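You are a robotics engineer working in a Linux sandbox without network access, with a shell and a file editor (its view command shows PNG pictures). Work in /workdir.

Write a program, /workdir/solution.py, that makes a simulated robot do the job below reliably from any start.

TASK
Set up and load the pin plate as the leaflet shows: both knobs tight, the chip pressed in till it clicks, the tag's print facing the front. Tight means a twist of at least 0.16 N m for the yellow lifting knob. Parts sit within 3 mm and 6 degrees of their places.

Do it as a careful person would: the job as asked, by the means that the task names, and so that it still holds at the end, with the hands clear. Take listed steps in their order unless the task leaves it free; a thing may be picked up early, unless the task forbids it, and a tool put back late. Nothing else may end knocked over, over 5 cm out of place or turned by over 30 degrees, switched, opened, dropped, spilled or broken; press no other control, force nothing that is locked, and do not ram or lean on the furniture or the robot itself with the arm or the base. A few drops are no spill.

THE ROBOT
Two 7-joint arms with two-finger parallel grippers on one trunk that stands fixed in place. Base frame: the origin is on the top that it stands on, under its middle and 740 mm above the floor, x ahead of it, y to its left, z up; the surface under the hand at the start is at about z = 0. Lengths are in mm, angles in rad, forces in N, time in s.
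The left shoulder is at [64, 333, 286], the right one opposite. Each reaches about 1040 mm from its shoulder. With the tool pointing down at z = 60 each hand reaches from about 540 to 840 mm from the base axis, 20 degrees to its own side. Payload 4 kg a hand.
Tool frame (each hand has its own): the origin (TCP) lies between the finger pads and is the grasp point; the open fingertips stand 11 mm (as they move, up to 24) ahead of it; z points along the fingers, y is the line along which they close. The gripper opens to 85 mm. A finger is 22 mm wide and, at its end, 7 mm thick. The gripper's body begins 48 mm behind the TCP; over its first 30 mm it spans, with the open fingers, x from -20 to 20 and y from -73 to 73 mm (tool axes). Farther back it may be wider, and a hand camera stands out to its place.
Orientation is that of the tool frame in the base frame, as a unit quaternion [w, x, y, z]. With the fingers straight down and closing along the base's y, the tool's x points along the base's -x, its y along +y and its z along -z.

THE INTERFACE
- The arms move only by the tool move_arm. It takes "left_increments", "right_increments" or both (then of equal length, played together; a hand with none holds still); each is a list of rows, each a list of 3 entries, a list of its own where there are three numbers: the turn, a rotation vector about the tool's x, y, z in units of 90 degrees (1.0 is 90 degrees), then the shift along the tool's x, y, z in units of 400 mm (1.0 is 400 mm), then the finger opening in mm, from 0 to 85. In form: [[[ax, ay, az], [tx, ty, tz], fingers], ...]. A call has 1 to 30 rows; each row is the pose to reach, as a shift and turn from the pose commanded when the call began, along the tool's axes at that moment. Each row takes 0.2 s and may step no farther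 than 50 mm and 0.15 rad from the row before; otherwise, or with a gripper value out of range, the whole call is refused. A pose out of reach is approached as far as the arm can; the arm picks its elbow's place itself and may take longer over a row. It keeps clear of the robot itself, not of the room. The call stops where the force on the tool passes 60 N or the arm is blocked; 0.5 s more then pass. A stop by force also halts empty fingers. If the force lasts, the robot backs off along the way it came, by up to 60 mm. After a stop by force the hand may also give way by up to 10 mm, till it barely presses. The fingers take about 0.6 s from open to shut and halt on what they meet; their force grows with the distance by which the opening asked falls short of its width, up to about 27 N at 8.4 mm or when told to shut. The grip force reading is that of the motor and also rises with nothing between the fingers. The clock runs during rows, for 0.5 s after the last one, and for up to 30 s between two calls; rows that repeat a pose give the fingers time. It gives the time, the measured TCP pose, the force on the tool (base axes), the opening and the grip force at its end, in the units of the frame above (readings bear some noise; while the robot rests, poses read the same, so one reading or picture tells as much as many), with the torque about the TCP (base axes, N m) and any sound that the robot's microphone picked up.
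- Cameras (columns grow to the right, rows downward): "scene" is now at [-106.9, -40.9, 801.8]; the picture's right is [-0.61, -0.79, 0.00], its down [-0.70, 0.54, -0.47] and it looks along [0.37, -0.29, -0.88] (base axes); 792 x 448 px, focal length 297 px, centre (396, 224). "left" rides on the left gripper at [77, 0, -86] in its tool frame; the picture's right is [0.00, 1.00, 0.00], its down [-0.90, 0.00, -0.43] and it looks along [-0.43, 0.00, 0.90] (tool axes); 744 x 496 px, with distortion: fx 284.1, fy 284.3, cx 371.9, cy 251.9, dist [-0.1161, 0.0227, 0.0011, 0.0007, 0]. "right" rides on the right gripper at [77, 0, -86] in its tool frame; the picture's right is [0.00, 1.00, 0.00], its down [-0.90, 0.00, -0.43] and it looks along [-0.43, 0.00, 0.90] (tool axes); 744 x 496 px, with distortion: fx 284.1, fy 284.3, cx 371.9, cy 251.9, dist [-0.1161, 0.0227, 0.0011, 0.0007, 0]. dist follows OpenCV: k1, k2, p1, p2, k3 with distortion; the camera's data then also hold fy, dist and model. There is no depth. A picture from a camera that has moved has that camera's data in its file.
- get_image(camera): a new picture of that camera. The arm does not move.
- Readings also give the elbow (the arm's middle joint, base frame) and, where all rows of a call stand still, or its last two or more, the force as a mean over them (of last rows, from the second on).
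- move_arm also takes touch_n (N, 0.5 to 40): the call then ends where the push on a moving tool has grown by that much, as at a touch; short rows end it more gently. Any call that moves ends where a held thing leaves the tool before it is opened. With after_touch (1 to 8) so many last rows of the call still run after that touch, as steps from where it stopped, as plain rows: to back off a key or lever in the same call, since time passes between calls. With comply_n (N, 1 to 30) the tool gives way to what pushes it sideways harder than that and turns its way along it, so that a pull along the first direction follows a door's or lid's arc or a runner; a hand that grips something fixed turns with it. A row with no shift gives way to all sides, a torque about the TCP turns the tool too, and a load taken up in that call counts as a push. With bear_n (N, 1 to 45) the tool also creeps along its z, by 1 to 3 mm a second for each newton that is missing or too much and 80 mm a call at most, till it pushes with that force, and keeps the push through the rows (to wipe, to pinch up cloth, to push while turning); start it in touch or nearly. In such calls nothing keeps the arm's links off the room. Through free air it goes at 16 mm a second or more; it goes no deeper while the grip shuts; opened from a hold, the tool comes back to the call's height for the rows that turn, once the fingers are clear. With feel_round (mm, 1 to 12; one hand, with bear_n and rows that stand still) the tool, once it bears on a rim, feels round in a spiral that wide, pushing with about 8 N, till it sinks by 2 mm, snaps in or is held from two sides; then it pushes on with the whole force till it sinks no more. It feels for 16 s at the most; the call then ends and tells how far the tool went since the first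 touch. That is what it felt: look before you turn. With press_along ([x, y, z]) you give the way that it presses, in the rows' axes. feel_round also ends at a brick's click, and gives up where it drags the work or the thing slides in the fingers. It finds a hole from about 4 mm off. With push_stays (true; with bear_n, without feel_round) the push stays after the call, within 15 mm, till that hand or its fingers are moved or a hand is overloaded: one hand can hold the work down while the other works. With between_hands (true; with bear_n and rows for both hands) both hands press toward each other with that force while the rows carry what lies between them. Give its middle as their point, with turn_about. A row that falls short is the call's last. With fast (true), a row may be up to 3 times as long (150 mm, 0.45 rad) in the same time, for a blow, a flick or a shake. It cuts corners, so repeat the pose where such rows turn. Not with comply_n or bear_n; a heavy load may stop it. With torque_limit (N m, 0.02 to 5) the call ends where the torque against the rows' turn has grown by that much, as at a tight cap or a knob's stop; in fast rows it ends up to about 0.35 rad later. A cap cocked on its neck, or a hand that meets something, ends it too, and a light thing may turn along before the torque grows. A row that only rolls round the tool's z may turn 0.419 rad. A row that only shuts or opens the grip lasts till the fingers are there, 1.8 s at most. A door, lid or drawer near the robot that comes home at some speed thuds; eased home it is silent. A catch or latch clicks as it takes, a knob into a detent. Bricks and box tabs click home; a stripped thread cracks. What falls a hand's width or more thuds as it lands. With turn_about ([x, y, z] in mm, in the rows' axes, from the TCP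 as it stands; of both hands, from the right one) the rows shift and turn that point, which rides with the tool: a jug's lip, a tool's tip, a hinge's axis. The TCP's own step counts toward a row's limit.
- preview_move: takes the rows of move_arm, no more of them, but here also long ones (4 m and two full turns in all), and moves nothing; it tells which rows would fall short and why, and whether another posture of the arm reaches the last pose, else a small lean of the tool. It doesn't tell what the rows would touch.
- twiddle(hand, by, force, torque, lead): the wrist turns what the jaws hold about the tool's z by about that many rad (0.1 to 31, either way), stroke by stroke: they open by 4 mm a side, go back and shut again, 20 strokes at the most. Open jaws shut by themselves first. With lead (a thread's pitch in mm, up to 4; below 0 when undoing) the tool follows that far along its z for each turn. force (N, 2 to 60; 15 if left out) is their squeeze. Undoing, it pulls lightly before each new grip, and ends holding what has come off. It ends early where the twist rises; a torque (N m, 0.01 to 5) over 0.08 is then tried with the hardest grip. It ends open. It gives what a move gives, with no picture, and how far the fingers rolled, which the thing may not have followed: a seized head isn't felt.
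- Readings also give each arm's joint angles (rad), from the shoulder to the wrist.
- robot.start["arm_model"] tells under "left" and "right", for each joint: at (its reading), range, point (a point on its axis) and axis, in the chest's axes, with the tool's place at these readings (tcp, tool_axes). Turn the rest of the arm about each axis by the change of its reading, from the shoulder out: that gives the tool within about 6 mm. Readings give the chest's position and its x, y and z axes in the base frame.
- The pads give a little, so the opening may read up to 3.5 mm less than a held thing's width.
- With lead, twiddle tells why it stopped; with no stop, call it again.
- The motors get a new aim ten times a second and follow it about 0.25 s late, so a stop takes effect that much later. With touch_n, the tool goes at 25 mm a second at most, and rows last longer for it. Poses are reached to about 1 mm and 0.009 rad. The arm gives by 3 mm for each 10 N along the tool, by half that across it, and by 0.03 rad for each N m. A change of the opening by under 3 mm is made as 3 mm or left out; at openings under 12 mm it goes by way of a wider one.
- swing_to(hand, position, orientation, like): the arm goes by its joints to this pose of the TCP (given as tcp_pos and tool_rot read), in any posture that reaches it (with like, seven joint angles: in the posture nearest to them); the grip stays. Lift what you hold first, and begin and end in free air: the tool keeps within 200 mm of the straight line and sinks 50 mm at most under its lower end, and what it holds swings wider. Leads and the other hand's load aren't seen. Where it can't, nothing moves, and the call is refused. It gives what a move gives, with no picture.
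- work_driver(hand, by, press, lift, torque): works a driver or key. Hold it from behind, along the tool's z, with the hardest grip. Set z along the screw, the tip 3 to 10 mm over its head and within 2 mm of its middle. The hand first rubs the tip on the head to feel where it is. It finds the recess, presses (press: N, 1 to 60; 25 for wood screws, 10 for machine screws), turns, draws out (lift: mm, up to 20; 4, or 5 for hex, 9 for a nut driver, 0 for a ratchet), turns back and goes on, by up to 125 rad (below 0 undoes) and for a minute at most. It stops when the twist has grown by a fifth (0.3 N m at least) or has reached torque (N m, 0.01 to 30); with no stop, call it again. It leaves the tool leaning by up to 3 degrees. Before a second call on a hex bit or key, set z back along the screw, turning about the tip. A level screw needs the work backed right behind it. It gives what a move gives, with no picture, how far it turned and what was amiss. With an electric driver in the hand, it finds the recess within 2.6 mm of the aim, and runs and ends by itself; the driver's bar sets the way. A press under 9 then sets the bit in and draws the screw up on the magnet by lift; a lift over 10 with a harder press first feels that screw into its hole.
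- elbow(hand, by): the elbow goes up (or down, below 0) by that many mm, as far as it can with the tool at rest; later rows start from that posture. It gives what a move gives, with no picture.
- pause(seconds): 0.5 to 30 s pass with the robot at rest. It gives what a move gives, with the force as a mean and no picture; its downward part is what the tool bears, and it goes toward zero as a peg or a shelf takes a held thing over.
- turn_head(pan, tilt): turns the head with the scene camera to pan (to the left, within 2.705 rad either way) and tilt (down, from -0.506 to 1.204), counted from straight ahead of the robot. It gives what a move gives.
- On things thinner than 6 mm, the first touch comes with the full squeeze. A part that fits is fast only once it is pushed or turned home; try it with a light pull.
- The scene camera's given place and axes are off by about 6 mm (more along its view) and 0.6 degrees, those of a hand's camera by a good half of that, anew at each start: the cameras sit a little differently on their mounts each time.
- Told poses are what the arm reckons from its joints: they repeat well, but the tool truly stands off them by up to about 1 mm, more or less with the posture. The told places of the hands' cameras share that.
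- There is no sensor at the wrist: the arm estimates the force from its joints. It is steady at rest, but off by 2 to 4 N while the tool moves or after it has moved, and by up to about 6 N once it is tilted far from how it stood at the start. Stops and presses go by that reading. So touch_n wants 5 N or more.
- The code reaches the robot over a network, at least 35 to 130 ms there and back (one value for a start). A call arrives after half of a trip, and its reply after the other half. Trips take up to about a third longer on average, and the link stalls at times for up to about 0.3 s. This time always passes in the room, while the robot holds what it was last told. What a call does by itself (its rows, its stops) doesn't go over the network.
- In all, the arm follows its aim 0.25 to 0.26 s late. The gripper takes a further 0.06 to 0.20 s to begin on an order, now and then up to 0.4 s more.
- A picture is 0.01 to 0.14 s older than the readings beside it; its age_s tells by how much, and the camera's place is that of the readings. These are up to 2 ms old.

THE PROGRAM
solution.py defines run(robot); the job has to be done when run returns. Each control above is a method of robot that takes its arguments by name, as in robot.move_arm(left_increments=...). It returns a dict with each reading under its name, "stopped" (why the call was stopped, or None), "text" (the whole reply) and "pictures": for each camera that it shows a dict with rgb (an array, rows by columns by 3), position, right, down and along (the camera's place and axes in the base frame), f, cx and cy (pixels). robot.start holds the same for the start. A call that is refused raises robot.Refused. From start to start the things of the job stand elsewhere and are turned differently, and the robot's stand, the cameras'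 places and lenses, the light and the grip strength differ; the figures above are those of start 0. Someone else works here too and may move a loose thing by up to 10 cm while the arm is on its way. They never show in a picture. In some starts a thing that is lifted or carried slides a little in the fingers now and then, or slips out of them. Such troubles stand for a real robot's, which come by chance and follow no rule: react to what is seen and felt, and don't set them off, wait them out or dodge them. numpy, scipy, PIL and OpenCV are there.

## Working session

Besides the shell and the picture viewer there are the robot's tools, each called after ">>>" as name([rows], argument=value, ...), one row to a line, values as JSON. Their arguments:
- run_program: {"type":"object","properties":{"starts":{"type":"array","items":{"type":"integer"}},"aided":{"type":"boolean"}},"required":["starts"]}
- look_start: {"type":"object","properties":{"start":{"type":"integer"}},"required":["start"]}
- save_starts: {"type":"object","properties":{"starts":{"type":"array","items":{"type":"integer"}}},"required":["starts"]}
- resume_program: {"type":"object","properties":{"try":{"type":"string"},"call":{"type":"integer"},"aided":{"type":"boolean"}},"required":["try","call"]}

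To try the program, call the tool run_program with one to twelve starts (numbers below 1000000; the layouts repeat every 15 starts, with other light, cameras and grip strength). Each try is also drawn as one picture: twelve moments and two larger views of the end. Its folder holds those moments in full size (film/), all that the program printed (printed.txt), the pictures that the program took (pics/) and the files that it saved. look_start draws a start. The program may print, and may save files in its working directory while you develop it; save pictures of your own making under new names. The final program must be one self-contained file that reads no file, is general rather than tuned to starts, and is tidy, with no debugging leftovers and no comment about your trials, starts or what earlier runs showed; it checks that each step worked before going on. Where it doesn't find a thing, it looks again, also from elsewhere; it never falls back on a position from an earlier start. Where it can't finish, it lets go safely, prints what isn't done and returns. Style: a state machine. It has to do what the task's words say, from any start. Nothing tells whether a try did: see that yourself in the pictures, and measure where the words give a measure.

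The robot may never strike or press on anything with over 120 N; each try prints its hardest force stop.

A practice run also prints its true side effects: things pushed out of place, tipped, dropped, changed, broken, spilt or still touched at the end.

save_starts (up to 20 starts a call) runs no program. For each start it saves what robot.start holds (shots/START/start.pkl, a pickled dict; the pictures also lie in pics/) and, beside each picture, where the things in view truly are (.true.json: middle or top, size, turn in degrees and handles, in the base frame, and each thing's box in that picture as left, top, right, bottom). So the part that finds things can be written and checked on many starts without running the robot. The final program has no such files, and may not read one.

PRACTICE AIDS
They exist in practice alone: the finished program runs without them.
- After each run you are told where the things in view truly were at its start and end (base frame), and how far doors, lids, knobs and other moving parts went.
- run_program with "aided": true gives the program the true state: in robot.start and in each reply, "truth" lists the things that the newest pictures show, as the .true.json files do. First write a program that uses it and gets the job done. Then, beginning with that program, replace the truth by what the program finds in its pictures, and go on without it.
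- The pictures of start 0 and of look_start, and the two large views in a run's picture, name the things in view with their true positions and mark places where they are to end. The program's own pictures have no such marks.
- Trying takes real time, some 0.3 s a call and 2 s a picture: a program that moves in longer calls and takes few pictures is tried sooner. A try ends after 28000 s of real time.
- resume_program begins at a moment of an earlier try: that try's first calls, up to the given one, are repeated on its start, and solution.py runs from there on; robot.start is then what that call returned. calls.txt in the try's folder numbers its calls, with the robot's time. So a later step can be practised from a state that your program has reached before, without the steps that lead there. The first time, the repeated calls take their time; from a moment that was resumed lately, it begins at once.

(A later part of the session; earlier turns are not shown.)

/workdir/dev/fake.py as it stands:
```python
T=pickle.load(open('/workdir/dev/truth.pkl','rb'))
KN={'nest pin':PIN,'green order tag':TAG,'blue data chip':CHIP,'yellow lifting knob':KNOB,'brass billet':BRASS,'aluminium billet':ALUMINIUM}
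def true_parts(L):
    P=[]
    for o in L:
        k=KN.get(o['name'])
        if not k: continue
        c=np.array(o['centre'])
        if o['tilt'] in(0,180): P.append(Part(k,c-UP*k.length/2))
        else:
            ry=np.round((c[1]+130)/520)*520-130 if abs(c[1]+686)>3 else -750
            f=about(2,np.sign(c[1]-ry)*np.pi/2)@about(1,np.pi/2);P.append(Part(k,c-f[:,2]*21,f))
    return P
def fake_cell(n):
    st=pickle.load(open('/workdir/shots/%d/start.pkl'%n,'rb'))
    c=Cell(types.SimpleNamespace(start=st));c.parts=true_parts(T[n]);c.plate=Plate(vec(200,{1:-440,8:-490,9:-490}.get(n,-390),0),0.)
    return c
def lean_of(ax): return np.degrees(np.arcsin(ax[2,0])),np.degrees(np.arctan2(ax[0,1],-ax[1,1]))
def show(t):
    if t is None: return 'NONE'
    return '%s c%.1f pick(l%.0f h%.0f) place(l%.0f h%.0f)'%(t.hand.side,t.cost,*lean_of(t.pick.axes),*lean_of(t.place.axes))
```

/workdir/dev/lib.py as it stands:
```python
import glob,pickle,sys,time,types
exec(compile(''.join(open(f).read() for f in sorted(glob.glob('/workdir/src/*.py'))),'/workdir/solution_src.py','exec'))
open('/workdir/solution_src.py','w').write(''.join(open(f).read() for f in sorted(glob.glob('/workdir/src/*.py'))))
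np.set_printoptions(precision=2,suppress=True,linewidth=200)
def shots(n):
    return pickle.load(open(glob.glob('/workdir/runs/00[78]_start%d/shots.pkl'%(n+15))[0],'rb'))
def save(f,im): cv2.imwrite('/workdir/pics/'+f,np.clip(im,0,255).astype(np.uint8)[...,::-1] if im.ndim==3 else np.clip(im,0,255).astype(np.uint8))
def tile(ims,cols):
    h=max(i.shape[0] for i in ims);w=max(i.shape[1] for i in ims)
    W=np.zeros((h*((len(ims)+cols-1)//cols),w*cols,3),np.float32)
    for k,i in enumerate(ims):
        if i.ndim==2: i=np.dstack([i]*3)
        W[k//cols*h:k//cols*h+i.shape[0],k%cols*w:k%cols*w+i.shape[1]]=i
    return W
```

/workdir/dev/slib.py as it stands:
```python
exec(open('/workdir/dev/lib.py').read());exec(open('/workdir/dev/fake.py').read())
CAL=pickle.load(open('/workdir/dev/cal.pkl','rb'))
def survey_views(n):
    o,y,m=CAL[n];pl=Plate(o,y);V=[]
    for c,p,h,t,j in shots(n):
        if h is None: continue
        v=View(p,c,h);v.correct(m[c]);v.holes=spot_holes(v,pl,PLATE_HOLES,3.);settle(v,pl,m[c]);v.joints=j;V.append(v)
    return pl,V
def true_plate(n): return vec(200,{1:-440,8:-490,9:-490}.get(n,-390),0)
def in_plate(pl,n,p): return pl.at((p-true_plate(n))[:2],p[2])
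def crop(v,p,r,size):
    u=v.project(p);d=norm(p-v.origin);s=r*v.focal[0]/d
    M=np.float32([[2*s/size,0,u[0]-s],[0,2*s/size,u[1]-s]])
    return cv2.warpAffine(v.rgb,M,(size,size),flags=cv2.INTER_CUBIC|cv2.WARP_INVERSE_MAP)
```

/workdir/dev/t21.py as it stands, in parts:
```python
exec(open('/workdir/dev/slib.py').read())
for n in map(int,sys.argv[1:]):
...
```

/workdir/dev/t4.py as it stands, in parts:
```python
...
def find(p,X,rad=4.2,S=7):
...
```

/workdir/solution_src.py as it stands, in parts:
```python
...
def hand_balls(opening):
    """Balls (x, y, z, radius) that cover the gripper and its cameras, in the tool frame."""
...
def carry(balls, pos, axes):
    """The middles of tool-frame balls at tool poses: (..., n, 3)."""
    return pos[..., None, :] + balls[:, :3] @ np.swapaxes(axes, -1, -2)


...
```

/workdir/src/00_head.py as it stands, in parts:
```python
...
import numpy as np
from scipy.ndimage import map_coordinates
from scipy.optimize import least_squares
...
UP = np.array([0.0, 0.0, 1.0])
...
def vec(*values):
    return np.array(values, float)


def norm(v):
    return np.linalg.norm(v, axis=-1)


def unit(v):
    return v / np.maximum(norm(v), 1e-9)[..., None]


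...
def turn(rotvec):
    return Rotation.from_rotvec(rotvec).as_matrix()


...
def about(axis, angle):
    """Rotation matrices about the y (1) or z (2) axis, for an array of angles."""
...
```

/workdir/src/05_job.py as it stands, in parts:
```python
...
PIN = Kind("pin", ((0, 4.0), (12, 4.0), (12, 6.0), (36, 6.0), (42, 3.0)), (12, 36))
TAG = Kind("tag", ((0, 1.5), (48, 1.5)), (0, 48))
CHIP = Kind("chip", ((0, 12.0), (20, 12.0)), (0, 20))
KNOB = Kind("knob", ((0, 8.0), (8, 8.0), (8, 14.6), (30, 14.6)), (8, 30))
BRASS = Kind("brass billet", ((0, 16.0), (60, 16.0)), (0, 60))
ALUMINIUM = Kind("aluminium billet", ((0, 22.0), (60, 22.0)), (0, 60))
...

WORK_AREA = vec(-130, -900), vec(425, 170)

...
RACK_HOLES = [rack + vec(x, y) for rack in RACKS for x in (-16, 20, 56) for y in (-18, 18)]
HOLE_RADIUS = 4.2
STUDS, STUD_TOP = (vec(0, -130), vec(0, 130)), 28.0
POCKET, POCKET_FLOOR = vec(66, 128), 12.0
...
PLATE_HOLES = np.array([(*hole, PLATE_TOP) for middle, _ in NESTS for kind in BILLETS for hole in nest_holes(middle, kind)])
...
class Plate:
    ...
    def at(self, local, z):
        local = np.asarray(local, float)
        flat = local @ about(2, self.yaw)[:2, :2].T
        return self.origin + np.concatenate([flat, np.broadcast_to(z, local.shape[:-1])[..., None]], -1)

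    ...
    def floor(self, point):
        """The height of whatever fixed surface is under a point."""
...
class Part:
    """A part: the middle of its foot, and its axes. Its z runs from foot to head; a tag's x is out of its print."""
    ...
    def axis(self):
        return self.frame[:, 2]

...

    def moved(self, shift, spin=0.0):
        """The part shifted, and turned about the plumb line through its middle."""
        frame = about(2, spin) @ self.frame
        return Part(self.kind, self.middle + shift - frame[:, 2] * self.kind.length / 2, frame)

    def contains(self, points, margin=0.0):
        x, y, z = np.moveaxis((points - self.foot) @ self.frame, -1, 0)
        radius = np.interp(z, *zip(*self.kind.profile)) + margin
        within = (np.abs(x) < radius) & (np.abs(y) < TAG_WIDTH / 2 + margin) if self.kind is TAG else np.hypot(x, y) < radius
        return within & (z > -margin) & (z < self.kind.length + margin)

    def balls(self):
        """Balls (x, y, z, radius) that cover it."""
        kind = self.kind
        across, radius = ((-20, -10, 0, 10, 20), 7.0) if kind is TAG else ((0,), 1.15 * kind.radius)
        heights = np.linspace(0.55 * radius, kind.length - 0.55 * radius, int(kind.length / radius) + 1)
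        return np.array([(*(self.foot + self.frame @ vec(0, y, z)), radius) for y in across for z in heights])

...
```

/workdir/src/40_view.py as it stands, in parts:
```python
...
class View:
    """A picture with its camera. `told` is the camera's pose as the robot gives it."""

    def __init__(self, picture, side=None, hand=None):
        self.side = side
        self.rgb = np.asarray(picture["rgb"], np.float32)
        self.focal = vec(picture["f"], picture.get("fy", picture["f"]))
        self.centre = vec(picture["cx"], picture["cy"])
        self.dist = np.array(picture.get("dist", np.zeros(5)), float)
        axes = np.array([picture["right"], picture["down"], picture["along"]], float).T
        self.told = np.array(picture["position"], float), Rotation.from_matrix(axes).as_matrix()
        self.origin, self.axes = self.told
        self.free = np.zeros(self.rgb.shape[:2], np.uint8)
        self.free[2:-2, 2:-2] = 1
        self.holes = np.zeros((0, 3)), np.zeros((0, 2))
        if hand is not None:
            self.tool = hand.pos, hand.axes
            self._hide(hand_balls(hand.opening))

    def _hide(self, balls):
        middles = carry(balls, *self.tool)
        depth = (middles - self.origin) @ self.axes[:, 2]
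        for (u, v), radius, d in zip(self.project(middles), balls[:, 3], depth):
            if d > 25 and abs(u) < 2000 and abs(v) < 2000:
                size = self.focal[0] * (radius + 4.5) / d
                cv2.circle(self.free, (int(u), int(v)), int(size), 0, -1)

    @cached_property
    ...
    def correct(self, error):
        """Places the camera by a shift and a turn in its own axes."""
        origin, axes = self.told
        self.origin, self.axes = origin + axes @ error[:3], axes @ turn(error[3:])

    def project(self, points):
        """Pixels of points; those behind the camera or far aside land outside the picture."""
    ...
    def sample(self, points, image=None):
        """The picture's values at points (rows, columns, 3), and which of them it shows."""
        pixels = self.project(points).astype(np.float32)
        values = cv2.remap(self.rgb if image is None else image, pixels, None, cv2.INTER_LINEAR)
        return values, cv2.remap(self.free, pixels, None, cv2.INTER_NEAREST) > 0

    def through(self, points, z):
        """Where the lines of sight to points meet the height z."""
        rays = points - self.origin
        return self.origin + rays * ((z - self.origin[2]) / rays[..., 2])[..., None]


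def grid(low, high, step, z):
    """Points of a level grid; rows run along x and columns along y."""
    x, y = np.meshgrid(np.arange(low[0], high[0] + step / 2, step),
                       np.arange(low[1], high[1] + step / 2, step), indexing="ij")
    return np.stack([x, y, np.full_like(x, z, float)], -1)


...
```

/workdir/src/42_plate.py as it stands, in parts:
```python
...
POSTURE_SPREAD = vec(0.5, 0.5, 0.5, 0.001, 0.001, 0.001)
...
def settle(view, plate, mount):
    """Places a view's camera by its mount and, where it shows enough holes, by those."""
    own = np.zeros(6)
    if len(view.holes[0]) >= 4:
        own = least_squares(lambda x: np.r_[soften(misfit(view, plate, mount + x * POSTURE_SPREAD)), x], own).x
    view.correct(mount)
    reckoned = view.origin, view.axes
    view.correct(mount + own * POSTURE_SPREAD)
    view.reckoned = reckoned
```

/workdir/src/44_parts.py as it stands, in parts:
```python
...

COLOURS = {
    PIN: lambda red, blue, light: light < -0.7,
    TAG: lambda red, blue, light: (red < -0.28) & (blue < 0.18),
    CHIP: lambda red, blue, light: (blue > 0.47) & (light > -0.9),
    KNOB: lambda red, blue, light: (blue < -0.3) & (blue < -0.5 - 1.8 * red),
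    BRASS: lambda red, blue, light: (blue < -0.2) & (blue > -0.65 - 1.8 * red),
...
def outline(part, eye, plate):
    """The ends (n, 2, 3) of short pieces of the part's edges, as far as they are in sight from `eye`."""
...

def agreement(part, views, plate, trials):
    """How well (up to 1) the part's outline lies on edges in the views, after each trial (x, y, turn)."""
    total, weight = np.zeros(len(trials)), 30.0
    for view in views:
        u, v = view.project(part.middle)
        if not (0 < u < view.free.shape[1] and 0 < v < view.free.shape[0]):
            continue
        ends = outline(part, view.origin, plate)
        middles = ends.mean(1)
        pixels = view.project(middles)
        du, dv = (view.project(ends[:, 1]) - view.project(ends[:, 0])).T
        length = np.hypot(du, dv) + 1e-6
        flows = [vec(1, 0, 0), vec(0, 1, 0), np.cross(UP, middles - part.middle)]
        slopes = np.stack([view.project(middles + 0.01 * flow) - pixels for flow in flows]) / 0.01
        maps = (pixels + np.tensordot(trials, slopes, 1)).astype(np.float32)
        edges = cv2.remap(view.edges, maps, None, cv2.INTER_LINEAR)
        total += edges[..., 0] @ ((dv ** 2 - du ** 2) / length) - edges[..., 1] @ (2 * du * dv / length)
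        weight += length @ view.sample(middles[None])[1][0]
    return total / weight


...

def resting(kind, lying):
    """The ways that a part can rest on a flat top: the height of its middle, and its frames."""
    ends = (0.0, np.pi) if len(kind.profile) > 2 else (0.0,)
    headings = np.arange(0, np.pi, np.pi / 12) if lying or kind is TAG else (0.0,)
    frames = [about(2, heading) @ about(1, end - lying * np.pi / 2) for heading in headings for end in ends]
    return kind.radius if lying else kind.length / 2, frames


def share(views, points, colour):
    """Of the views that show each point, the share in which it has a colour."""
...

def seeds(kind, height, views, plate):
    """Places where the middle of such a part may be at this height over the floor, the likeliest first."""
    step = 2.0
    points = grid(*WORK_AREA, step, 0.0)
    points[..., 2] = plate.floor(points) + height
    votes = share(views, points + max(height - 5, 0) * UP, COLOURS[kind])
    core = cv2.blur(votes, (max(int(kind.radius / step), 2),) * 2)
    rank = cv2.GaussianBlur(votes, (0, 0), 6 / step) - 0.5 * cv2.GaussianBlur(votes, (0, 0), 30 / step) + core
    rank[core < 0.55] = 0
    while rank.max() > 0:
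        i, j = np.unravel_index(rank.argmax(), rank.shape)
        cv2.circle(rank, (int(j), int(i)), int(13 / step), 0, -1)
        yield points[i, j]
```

View /workdir/pics/m.png

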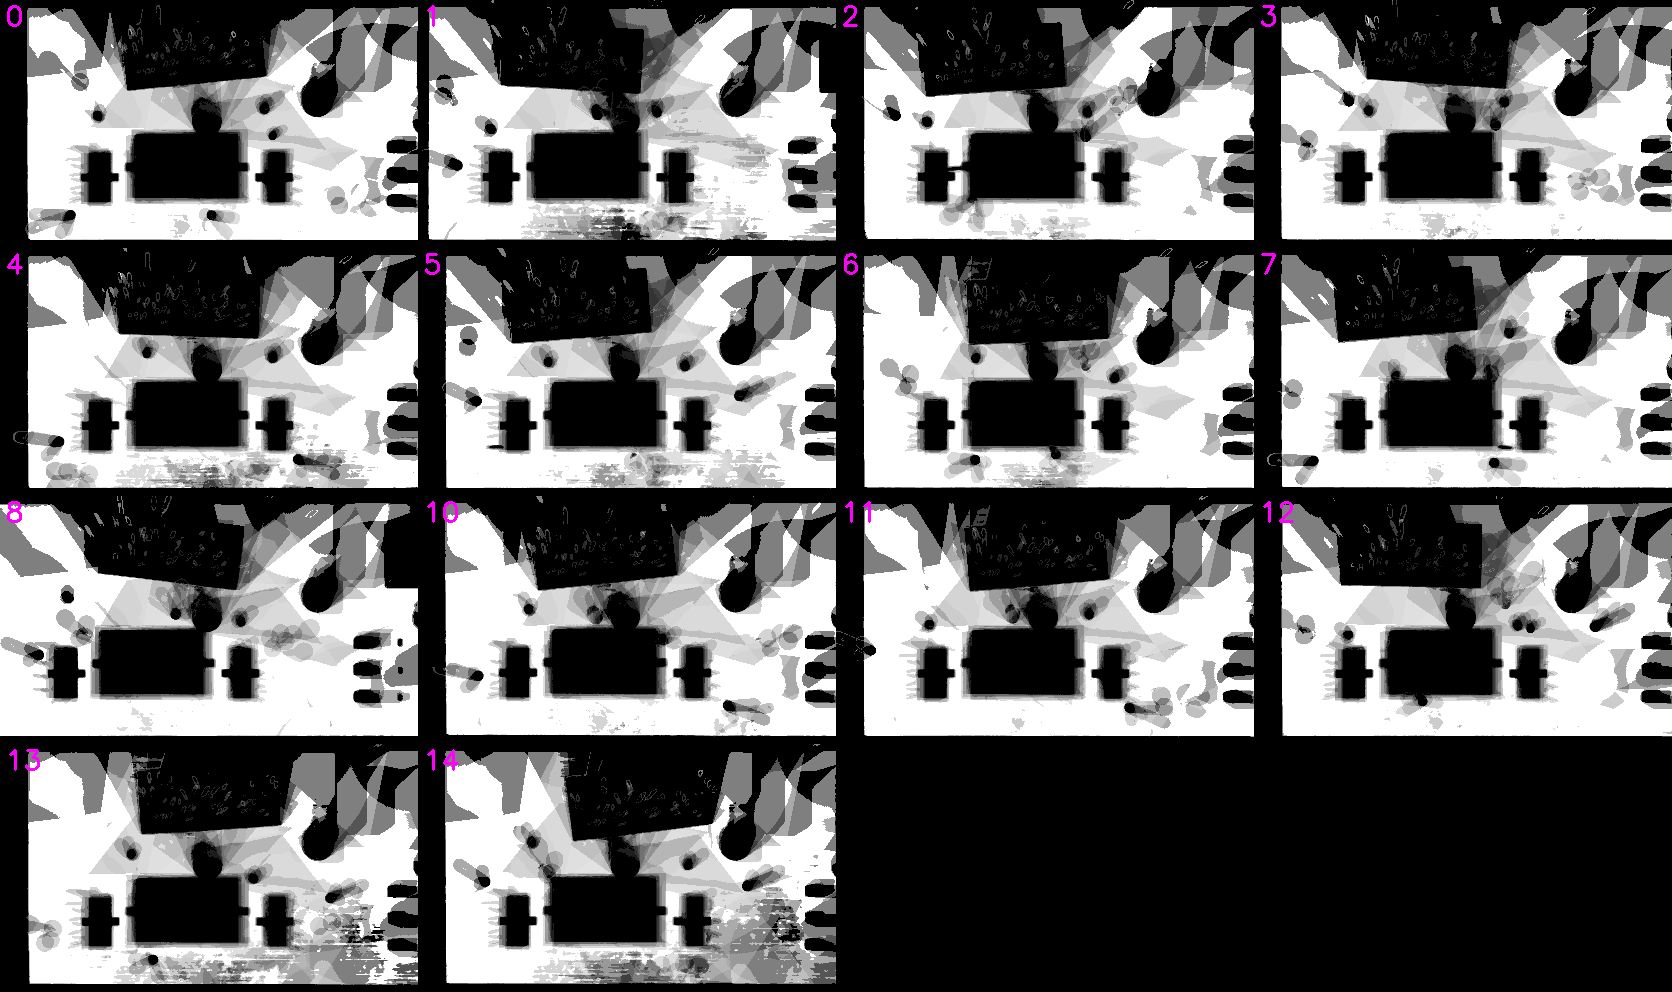

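```bash
cd /workdir; python3 - <<'E'
s=open('src/05_job.py').read()
s=s.replace("WORK_AREA = vec(-130, -900), vec(425, 170)","WORK_AREA = vec(-150, -960), vec(430, 200)")
s=s.replace("HOLE_RADIUS = 4.2\n","RACK_SLOT, RACK_SLOT_FLOOR = vec(-30, -260), 3.0\nHOLE_RADIUS = 4.2\n")
open('src/05_job.py','w').write(s)

s=open('src/40_view.py').read()
s=s.replace("def __init__(self, picture, side=None, hand=None):\n        self.side = side","def __init__(self, picture, hand, mount):\n        self.side = hand.side")
s=s.replace("        self.origin, self.axes = self.told\n","        self.correct(mount)\n")
s=s.replace('''        if hand is not None:
            self.tool = hand.pos, hand.axes
            self._hide(hand_balls(hand.opening))

    def _hide(self, balls):
        middles = carry(balls, *self.tool)
        depth = (middles - self.origin) @ self.axes[:, 2]
        for (u, v), radius, d in zip(self.project(middles), balls[:, 3], depth):
            if d > 25 and abs(u) < 2000 and abs(v) < 2000:
                size = self.focal[0] * (radius + 4.5) / d
                cv2.circle(self.free, (int(u), int(v)), int(size), 0, -1)
''','''        balls = hand_balls(hand.opening)
        middles = carry(balls, hand.pos, hand.axes)
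        for (u, v), radius, depth in zip(self.project(middles), balls[:, 3], (middles - self.origin) @ self.axes[:, 2]):
            if depth > 25 and abs(u) < 2000 and abs(v) < 2000:
                cv2.circle(self.free, (round(u), round(v)), round(self.focal[0] * (radius + 1) / depth), 0, -1)
''')
a=s.index('    def through(');b=s.index('def grid(')
s=s[:a].rstrip()+'\n\n\n'+s[b:]
open('src/40_view.py','w').write(s)

s=open('src/42_plate.py').read()
a=s.index('    view.correct(mount)\n    reckoned')
s=s[:a]+"    view.correct(mount + own * POSTURE_SPREAD)\n\n\n"
open('src/42_plate.py','w').write(s)

s=open('src/44_parts.py').read()
a=s.index('def agreement(');b=s.index('def resting(')
s=s[:a]+'''def agreement(part, views, plate, motions=np.zeros((1, 6))):
    """How well (up to 1) the part's outline lies on edges in the views,
    after each small motion: a shift, and a turn about its middle."""
    total, weight = np.zeros(len(motions)), 30.0
    for view in views:
        u, v = view.project(part.middle)
        if not (0 < u < view.free.shape[1] and 0 < v < view.free.shape[0]):
            continue
        ends = outline(part, view.origin, plate)
        if not len(ends):
            continue
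        middles = ends.mean(1)
        pixels = view.project(middles)
        du, dv = (view.project(ends[:, 1]) - view.project(ends[:, 0])).T
        length = np.hypot(du, dv) + 1e-6
        flows = [*np.eye(3), *(np.cross(axis, middles - part.middle) for axis in np.eye(3))]
        slopes = np.stack([view.project(middles + 0.01 * flow) - pixels for flow in flows]) / 0.01
        edges = cv2.remap(view.edges, (pixels + np.tensordot(motions, slopes, 1)).astype(np.float32), None, cv2.INTER_LINEAR)
        total += edges[..., 0] @ ((dv ** 2 - du ** 2) / length) - edges[..., 1] @ (2 * du * dv / length)
        weight += length @ view.sample(middles[None])[1][0]
    return total / weight


def fit(part, views, plate, shifts, spin=np.zeros(3), passes=2):
    """Moves a part till its outline suits the views best: either way along each of the
    vectors `shifts`, and by the turn `spin`. Gives the part, and its agreement."""
    ways = np.array([(*shift, 0, 0, 0) for shift in shifts] + [(0, 0, 0, *spin)], float)
    step = min(1.3 * norm(view.origin - part.middle) / view.focal[0] for view in views)
    for _ in range(passes):
        counts = np.ceil((norm(ways[:, :3]) + norm(ways[:, 3:]) * part.kind.length / 2) / step).astype(int)
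        shares = itertools.product(*(np.arange(-count, count + 1) / max(count, 1) for count in counts))
        motions = np.array(list(shares)) @ ways
        scores = agreement(part, views, plate, motions)
        part = part.moved(*motions[scores.argmax()].reshape(2, 3))
        ways, step = 1.5 * ways / np.maximum(counts, 1.5)[:, None], step / 4
    return part, scores.max()


def fit_resting(part, views, plate, reach, passes=2):
    """Fits a part that may slide and turn on the top that it rests on."""
    round_from_above = part.kind is not TAG and abs(part.axis[2]) > 0.9
    return fit(part, views, plate, reach * np.eye(3)[:2], UP * (0.0 if round_from_above else 0.13), passes)


'''+s[b:]
a=s.index('def seeds(')
s=s[:a]+'''def seeds(kind, height, views, plate, bench):
    """Places where the middle of such a part may be at this height over the floor, the likeliest first."""
    points = bench.points + (plate.floor(bench.points) + height)[..., None] * UP
    votes = share(views, points + max(height - 5, 0) * UP, COLOURS[kind])
    core = cv2.blur(votes, (max(int(kind.radius / MAP_STEP), 2),) * 2)
    rank = core + cv2.GaussianBlur(votes, (0, 0), 6 / MAP_STEP) - 0.5 * cv2.GaussianBlur(votes, (0, 0), 30 / MAP_STEP)
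    rank[(core < 0.55) | ~bench.open] = 0
    while rank.max() > 0:
        i, j = np.unravel_index(rank.argmax(), rank.shape)
        cv2.circle(rank, (int(j), int(i)), int(13 / MAP_STEP), 0, -1)
        yield points[i, j]


def overlap(a, b):
    return a.contains(b.balls()[:, :3], 0.5 * b.kind.radius).any()


def search(kind, count, views, plate, bench, known):
    """Up to `count` parts of a kind that rest on the bench, the plate or a rack, besides those known."""
    finds = []
    for lying, most in ((False, 400), (True, 60)):
        height, frames = resting(kind, lying)
        fresh = (seed for seed in seeds(kind, height, views, plate, bench) if not any(p.contains(seed, 3) for p in known))
        for seed in itertools.islice(fresh, most):
            guesses = (Part(kind, seed - frame[:, 2] * kind.length / 2, frame) for frame in frames)
            rough = max((fit_resting(guess, views, plate, 9, 1) for guess in guesses), key=lambda find: find[1])
            finds.append(fit_resting(rough[0], views, plate, 2))
    parts = []
    for part, score in sorted(finds, key=lambda find: -find[1]):
        if score > SEEN and len(parts) < count and not any(overlap(other, part) for other in known + parts):
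            parts.append(part)
    return parts


def lettering(tag, views):
    """How much white print shows on the upper half of the tag's front; None if no view sees that face."""
    y, z = np.meshgrid(np.arange(-19, 19.5), np.arange(25, 43.5))
    points = tag.foot + np.stack([np.full_like(y, TAG.radius), y, z], -1) @ tag.frame.T
    contrasts = []
    for view in views:
        tints, shown = view.sample(points, view.tints)
        green = COLOURS[TAG](*np.moveaxis(tints, -1, 0))
        if unit(view.origin - tag.middle) @ tag.frame[:, 0] > 0.2 and shown.all() and green.mean() > 0.4:
            contrasts.append(np.diff(np.percentile(tints[..., 0], (15, 85)))[0])
    return np.median(contrasts) if contrasts else None


'''
s=s.replace("COLOURS = {","SEEN = 0.33\nCOLOURS = {")
open('src/44_parts.py','w').write(s)
s=open('src/05_job.py').read()
s=s.replace('''    def moved(self, shift, spin=0.0):
        """The part shifted, and turned about the plumb line through its middle."""
        frame = about(2, spin) @ self.frame
''','''    def moved(self, shift, spin=np.zeros(3)):
        """The part shifted, and turned about its middle."""
        frame = turn(spin) @ self.frame
''')
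open('src/05_job.py','w').write(s)
E
cat > src/46_bench.py <<'E'
# ------------------------------------------------ the bench and the leaflet

MAP_STEP = 2.0
LEAFLET_LEAN, LEAFLET_LENGTH = np.radians(27), 320.0


def wooden(red, blue, light):
    return (np.abs(red) < 0.09) & (np.abs(blue) < 0.14) & (light > -0.8)


def leaflet_box(edge, yaw, half_width):
    """The leaflet as a box that leans back from the middle of its lower edge."""
    axes = about(2, yaw) @ about(1, -LEAFLET_LEAN)
    return edge + axes @ vec(-70, 0, LEAFLET_LENGTH / 2), (70, half_width, LEAFLET_LENGTH / 2), axes


class Bench:
    """A map of the bench top: where a part may be, where it is bare, and where the leaflet stands."""

    def __init__(self, views, plate, columns):
        self.points = grid(*WORK_AREA, MAP_STEP, plate.origin[2])
        wood = share(views, self.points, wooden)
        top = np.zeros(wood.shape, np.uint8)
        solid = cv2.erode((wood > 0.4).astype(np.uint8), np.ones((3, 3), np.uint8))
        cv2.fillConvexPoly(top, cv2.convexHull(cv2.findNonZero(solid)), 1)
        self.open = top > 0
        for column in columns:
            self.open &= norm(self.points[..., :2] - column[:2]) > 48
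        self.leaflet = self._find_leaflet(wood > 0.15)
        if self.leaflet:
            edge, yaw, half_width = self.leaflet
            local = (self.points - edge) @ about(2, yaw)
            self.open &= (local[..., 0] > 0) | (np.abs(local[..., 1]) > half_width)
        bare = np.pad((wood > 0.4) & self.open, 1).astype(np.uint8)
        self.room = MAP_STEP * cv2.distanceTransform(cv2.medianBlur(bare, 5) * np.pad(top, 1), cv2.DIST_L2, 5)[1:-1, 1:-1]

    def _find_leaflet(self, wood):
        """The longest straight border with wood before it and none behind: its middle, yaw and half length."""
        middle = self.points[0, wood.shape[1] // 2]
        best = 200.0, None
        for yaw in np.radians(np.arange(-20, 20.5, 0.5)):
            strip = middle + grid((0, -600), (220, 600), MAP_STEP, 0.0) @ about(2, yaw).T
            cells = np.moveaxis((strip[..., :2] - WORK_AREA[0]) / MAP_STEP, -1, 0)
            seen = map_coordinates(wood.astype(np.float32), cells, order=1, cval=1.0)
            border = (seen[4:] - seen[:-4]) * (cells[0, :-4] > 0)
            row = border.sum(-1).argmax()
            if MAP_STEP * border[row].sum() > best[0]:
                runs, _ = label(cv2.blur(seen[max(row - 3, 0)][None], (5, 1))[0] < 0.5)
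                along = strip[row + 2, runs == np.bincount(runs, border[row] * (runs > 0)).argmax()]
                best = MAP_STEP * border[row].sum(), (along.mean(0), yaw, norm(along[-1] - along[0]) / 2 + 8)
        return best[1]

    def bare_spots(self, parts):
        """Roomy places, well apart, to set a part down on."""
        room = self.room.copy()
        for part in parts:
            room = np.minimum(room, norm(self.points[..., :2] - part.middle[:2]) - part.kind.length / 2).astype(np.float32)
        spots = []
        while room.max() > 38:
            i, j = np.unravel_index(room.argmax(), room.shape)
            cv2.circle(room, (int(j), int(i)), int(70 / MAP_STEP), 0, -1)
            spots.append(self.points[i, j])
        return spots


E
sed -i 's/^from scipy.ndimage import map_coordinates/from scipy.ndimage import label, map_coordinates/' src/00_head.py
python3 - <<'E'
s=open('/workdir/dev/slib.py').read()
s=s.replace("v=View(p,c,h);v.correct(m[c]);","h.side=c;v=View(p,h,m[c]);")
open('/workdir/dev/slib.py','w').write(s)
E
cat > dev/t23.py <<'E'
exec(open('/workdir/dev/slib.py').read())
ims=[]
for n in map(int,sys.argv[2:]):
    pl,V=survey_views(n);TP=[Part(p.kind,in_plate(pl,n,p.foot),p.frame) for p in true_parts(T[n])]
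    t=time.time();B=Bench(V,pl,[vec(0,0,0),vec(60,-330,0)]);t1=time.time()-t
    P=[];sc=[]
    for h in RACK_HOLES:
        p=Part(PIN,pl.at(h,4));s=fit_resting(p,V,pl,1.5)[1];sc.append(s)
        if s>SEEN: P.append(p)
    emp=[fit_resting(Part(PIN,pl.at(h[:2],8)),V,pl,1.5)[1] for h in PLATE_HOLES]
    tag=Part(TAG,pl.at(RACK_SLOT,3));s=fit_resting(tag,V,pl,1.5)[1]
    if s>SEEN: P.append(tag)
    for kind,cnt in((ALUMINIUM,2),(BRASS,2),(KNOB,2),(CHIP,1),(TAG,1),(PIN,12)):
        miss=cnt-sum(p.kind is kind for p in P)
        if miss: P+=search(kind,miss,V,pl,B,P)
    bad=[(p.kind.name,p.middle) for p in TP if not any(q.kind is p.kind and norm(q.middle-p.middle)<3 and q.axis@p.axis>.99 for q in P)]
    print(n,len(P),'bad',bad,'racks %.2f %.2f'%tuple(sorted(sc)[:2]),'empty %.2f'%max(emp),'print',lettering(tag,V),lettering(tag.moved(0*UP,np.pi*UP),V),'leaflet',B.leaflet[0][:2],'%.1f %.0f'%(np.degrees(B.leaflet[1]),B.leaflet[2]),'%.1fs %.1fs'%(t1,time.time()-t),flush=True)
    im=np.dstack([B.open*120+np.minimum(B.room*2,135)]*3).astype(np.uint8)
    px=lambda p:tuple(int(v) for v in((p[:2]-WORK_AREA[0])/2)[::-1])
    for p in P: cv2.circle(im,px(p.middle),int(p.kind.radius/2)+1,(255,0,0),-1)
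    for p in B.bare_spots(P): cv2.circle(im,px(p),5,(0,160,0),-1)
    cv2.putText(im,str(n),(5,25),0,.9,(255,0,255),2);ims.append(im)
save(sys.argv[1],tile(ims,3))
E
(python3 dev/t23.py m.png 0 1 2 3 4 5 6 > /tmp/a.txt 2>&1 &  python3 dev/t23.py m2.png 7 8 10 11 12 13 14 > /tmp/b.txt 2>&1; wait); cat /tmp/a.txt /tmp/b.txt
```

```text
0 20 bad [] racks 0.51 0.54 empty 0.16 print 0.08876761794090271 0.12715499103069305 leaflet [ -51.55 -360.73] 6.5 218 0.5s 70.5s
1 20 bad [] racks 0.52 0.53 empty 0.15 print 0.08373993635177612 0.16057497262954712 leaflet [ -33.7  -494.39] -4.0 218 0.4s 64.0s
2 20 bad [] racks 0.13 0.49 empty 0.15 print 0.09282857179641724 0.12244036793708801 leaflet [ -27.38 -470.67] 4.0 217 0.4s 95.0s
3 20 bad [] racks 0.49 0.55 empty 0.16 print 0.08465737104415894 0.11840799450874329 leaflet [ -51.64 -404.79] -4.5 217 0.6s 62.4s
4 20 bad [] racks 0.52 0.55 empty 0.16 print 0.07662397623062134 0.13516567647457123 leaflet [ -38.15 -385.88] -2.5 217 0.4s 72.4s
5 20 bad [] racks 0.20 0.53 empty 0.16 print 0.091559499502182 0.12084738910198212 leaflet [ -32.2  -458.98] 4.0 217 0.6s 95.9s
6 20 bad [] racks 0.52 0.55 empty 0.16 print 0.10190185904502869 0.15298812091350555 leaflet [ -19.52 -342.27] 2.5 216 0.6s 51.3s
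7 19 bad [('pin', array([ 296.45, -197.56,    6.09]))] racks 0.19 0.51 empty 0.15 print 0.08355012536048889 0.12809132039546967 leaflet [ -38.1  -488.66] 5.0 218 0.5s 87.6s
8 20 bad [] racks 0.55 0.56 empty 0.16 print 0.10189960896968842 0.16260042786598206 leaflet [ -45.78 -450.22] -7.0 217 0.7s 54.5s
10 20 bad [] racks 0.50 0.51 empty 0.15 print 0.09853199124336243 0.12947414815425873 leaflet [ -41.22 -380.69] 6.5 217 0.4s 70.0s
11 20 bad [] racks 0.49 0.50 empty 0.15 print 0.09465339779853821 0.13575933873653412 leaflet [ -32.98 -340.65] 5.0 217 0.5s 71.7s
12 20 bad [] racks 0.55 0.56 empty 0.16 print 0.09589308500289917 0.13868598639965057 leaflet [ -30.63 -482.16] -1.5 217 0.4s 70.6s
13 20 bad [] racks 0.53 0.53 empty 0.15 print 0.08147922158241272 0.13027212023735046 leaflet [ -43.62 -317.39] 3.5 216 0.3s 74.0s
14 20 bad [] racks 0.54 0.57 empty 0.16 print 0.10308435559272766 0.11622278392314911 leaflet [ -35.91 -275.32] 7.0 220 0.3s 61.7s
```

View /workdir/pics/m2.png

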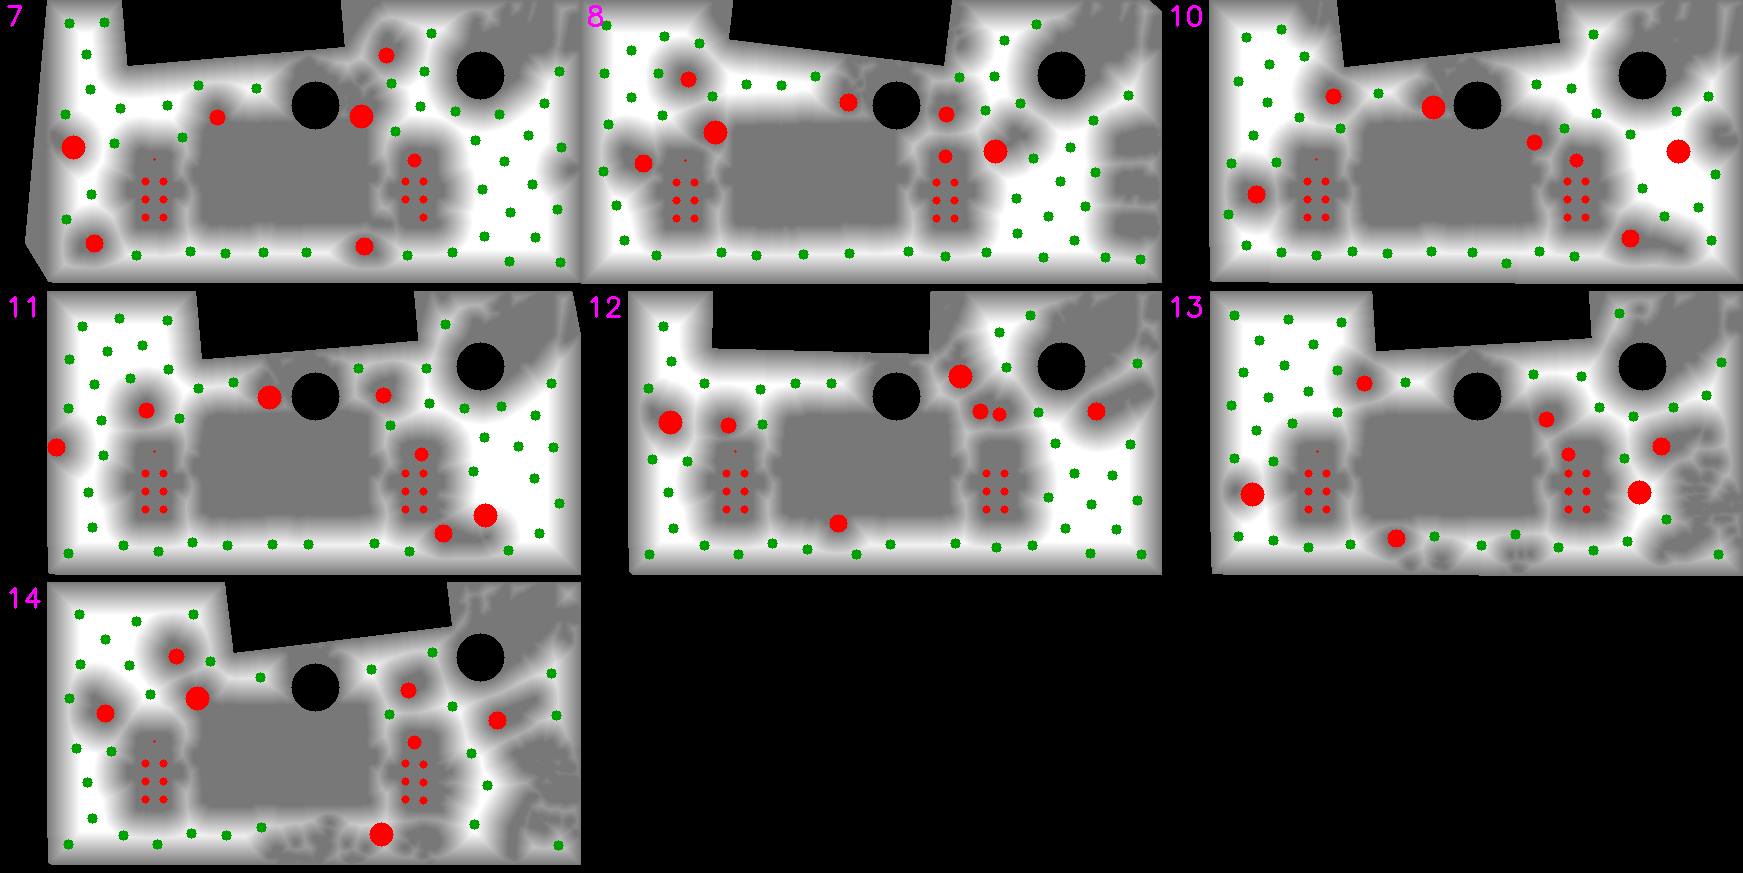

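```bash
cd /workdir; cat > dev/t24.py <<'E'
exec(open('/workdir/dev/slib.py').read())
ims=[]
for n in (0,2,7,8):
    pl,V=survey_views(n)
    for sp in (0,np.pi):
        tag=Part(TAG,pl.at(RACK_SLOT,3)).moved(0*UP,sp*UP)
        y,z=np.meshgrid(np.arange(-28,28,.5),np.arange(52,0,-.5))
        pts=tag.foot+np.stack([np.full_like(y,1.5),y,z],-1)@tag.frame.T
        for v in V:
            c=unit(v.origin-tag.middle)@tag.frame[:,0]
            if c>.12:
                im=np.ascontiguousarray(v.sample(pts)[0]);cv2.putText(im,'%d %.2f'%(n,c),(2,100),0,.4,(255,0,255));ims.append(im)
pl,V=survey_views(7);B=Bench(V,pl,[vec(0,0,0),vec(60,-330,0)]);p=vec(296.5,-197.5,6)
ims+=[crop(v,p,40,104) for v in V]
print([ (k,s) for k,s in enumerate(seeds(PIN,6,V,pl,B)) if norm(s-p)<40], share(V,p[None,None]+UP,COLOURS[PIN]))
save('m.png',cv2.resize(tile(ims,12),None,fx=1.2,fy=1.2))
E
python3 dev/t24.py
```

```text
[(74, array([ 294.  , -194.  ,    6.17])), (76, array([ 294.  , -208.  ,    6.17])), (120, array([ 296.  , -182.  ,    6.17]))] [[0.56]]
```

View /workdir/pics/m.png

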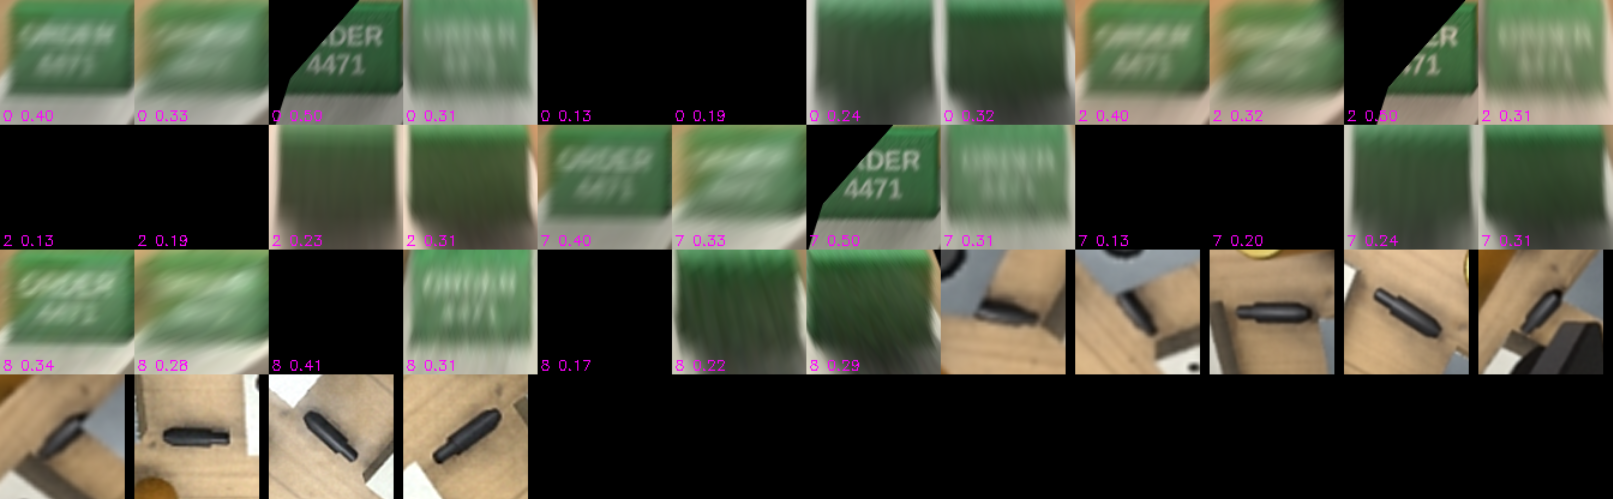

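```bash
cd /workdir; python3 - <<'E'
s=open('src/44_parts.py').read()
s=s.replace("SEEN = 0.33\n","SEEN, CERTAIN = 0.33, 0.42\n").replace("light < -0.7,","light < -0.55,")
a=s.index('def search(')
s=s[:a]+'''def best_pose(kind, spot, views, plate, postures):
    """The resting pose near a spot that suits the views best, and its agreement."""
    finds = []
    for height, frames in (resting(kind, lying) for lying in postures):
        middle = vec(*spot[:2], plate.floor(spot) + height)
        finds += [fit(Part(kind, middle - frame[:, 2] * kind.length / 2, frame), views, plate, 9 * np.eye(3)[:2], passes=1)
                  for frame in frames]
    return max(finds, key=lambda find: find[1])


def search(kind, count, views, plate, bench, known):
    """Up to `count` parts of a kind that rest on the bench, the plate or a rack, besides those known."""
    finds = []
    for lying, most in ((False, 400), (True, 100)):
        for seed in itertools.islice(seeds(kind, resting(kind, lying)[0], views, plate, bench), most):
            certain = [part for part, score in finds if score > CERTAIN]
            if len(certain) >= count:
                break
            if any(part.contains(seed, 4) for part in known + certain):
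                continue
            part, score = best_pose(kind, seed, views, plate, [lying])
            if score > 0.75 * SEEN and not any(overlap(other, part) for other in known + certain):
                finds.append(fit_resting(best_pose(kind, part.middle, views, plate, [False, True])[0], views, plate, 2))
    parts = []
    for part, score in sorted(finds, key=lambda find: -find[1]):
        if score > SEEN and len(parts) < count and not any(overlap(other, part) for other in known + parts):
            parts.append(part)
    return parts


def lettering(tag, views):
    """How plainly the tag's front shows a line of white print under its head; 0 if that face is out of sight."""
    y, z = np.meshgrid(np.arange(-15, 15.5), vec(29.5, 35, 38, 43.5))
    points = tag.foot + np.stack([np.full_like(y, TAG.radius), y, z], -1) @ tag.frame.T
    contrasts = []
    for view in views:
        tints, shown = view.sample(points, view.tints)
        green = COLOURS[TAG](*np.moveaxis(tints, -1, 0))
        if unit(view.origin - tag.middle) @ tag.frame[:, 0] > 0.2 and shown.all() and green[[0, -1]].mean() > 0.6:
            contrasts.append((tints[..., 0] + tints[..., 2]).mean(-1) @ vec(-0.5, 0.5, 0.5, -0.5))
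    return np.mean(contrasts) if contrasts else 0.0


'''
open('src/44_parts.py','w').write(s)
E
export OPENBLAS_NUM_THREADS=1; (python3 dev/t23.py m.png 0 1 2 3 4 5 6 > /tmp/a.txt 2>&1 &  python3 dev/t23.py m2.png 7 8 10 11 12 13 14 > /tmp/b.txt 2>&1; wait); cat /tmp/a.txt /tmp/b.txt | sed -E 's/([0-9]\.[0-9]{3})[0-9]+/\1/g'
```

```text
0 20 bad [] racks 0.51 0.54 empty 0.16 print 0.188 -0.011 leaflet [ -51.55 -360.73] 6.5 218 0.4s 3.1s
1 20 bad [] racks 0.52 0.53 empty 0.15 print 0.168 -0.000 leaflet [ -33.7  -494.39] -4.0 218 0.3s 2.8s
2 20 bad [] racks 0.13 0.49 empty 0.15 print 0.200 -0.008 leaflet [ -27.38 -470.67] 4.0 217 0.4s 8.6s
3 20 bad [] racks 0.49 0.55 empty 0.16 print 0.185 0.002 leaflet [ -51.64 -404.79] -4.5 217 0.4s 4.5s
4 20 bad [] racks 0.52 0.55 empty 0.16 print 0.194 -0.013 leaflet [ -38.15 -385.88] -2.5 217 0.3s 2.8s
5 20 bad [] racks 0.20 0.53 empty 0.16 print 0.210 -0.000 leaflet [ -32.2  -458.98] 4.0 217 0.3s 8.5s
6 20 bad [] racks 0.52 0.55 empty 0.16 print 0.197 -0.016 leaflet [ -19.52 -342.27] 2.5 216 0.3s 14.1s
7 20 bad [] racks 0.19 0.51 empty 0.15 print 0.182 -0.004 leaflet [ -38.1  -488.66] 5.0 218 0.4s 26.3s
8 20 bad [] racks 0.55 0.56 empty 0.16 print 0.184 -0.007 leaflet [ -45.78 -450.22] -7.0 217 0.3s 2.9s
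10 20 bad [] racks 0.50 0.51 empty 0.15 print 0.151 -0.029 leaflet [ -41.22 -380.69] 6.5 217 0.4s 2.8s
11 20 bad [] racks 0.49 0.50 empty 0.15 print 0.200 -0.015 leaflet [ -32.98 -340.65] 5.0 217 0.3s 4.5s
12 20 bad [] racks 0.55 0.56 empty 0.16 print 0.188 -0.004 leaflet [ -30.63 -482.16] -1.5 217 0.3s 13.6s
13 20 bad [] racks 0.53 0.53 empty 0.15 print 0.158 -0.028 leaflet [ -43.62 -317.39] 3.5 216 0.3s 4.9s
14 20 bad [] racks 0.54 0.57 empty 0.16 print 0.210 0.012 leaflet [ -35.91 -275.32] 7.0 220 0.3s 2.6s
```

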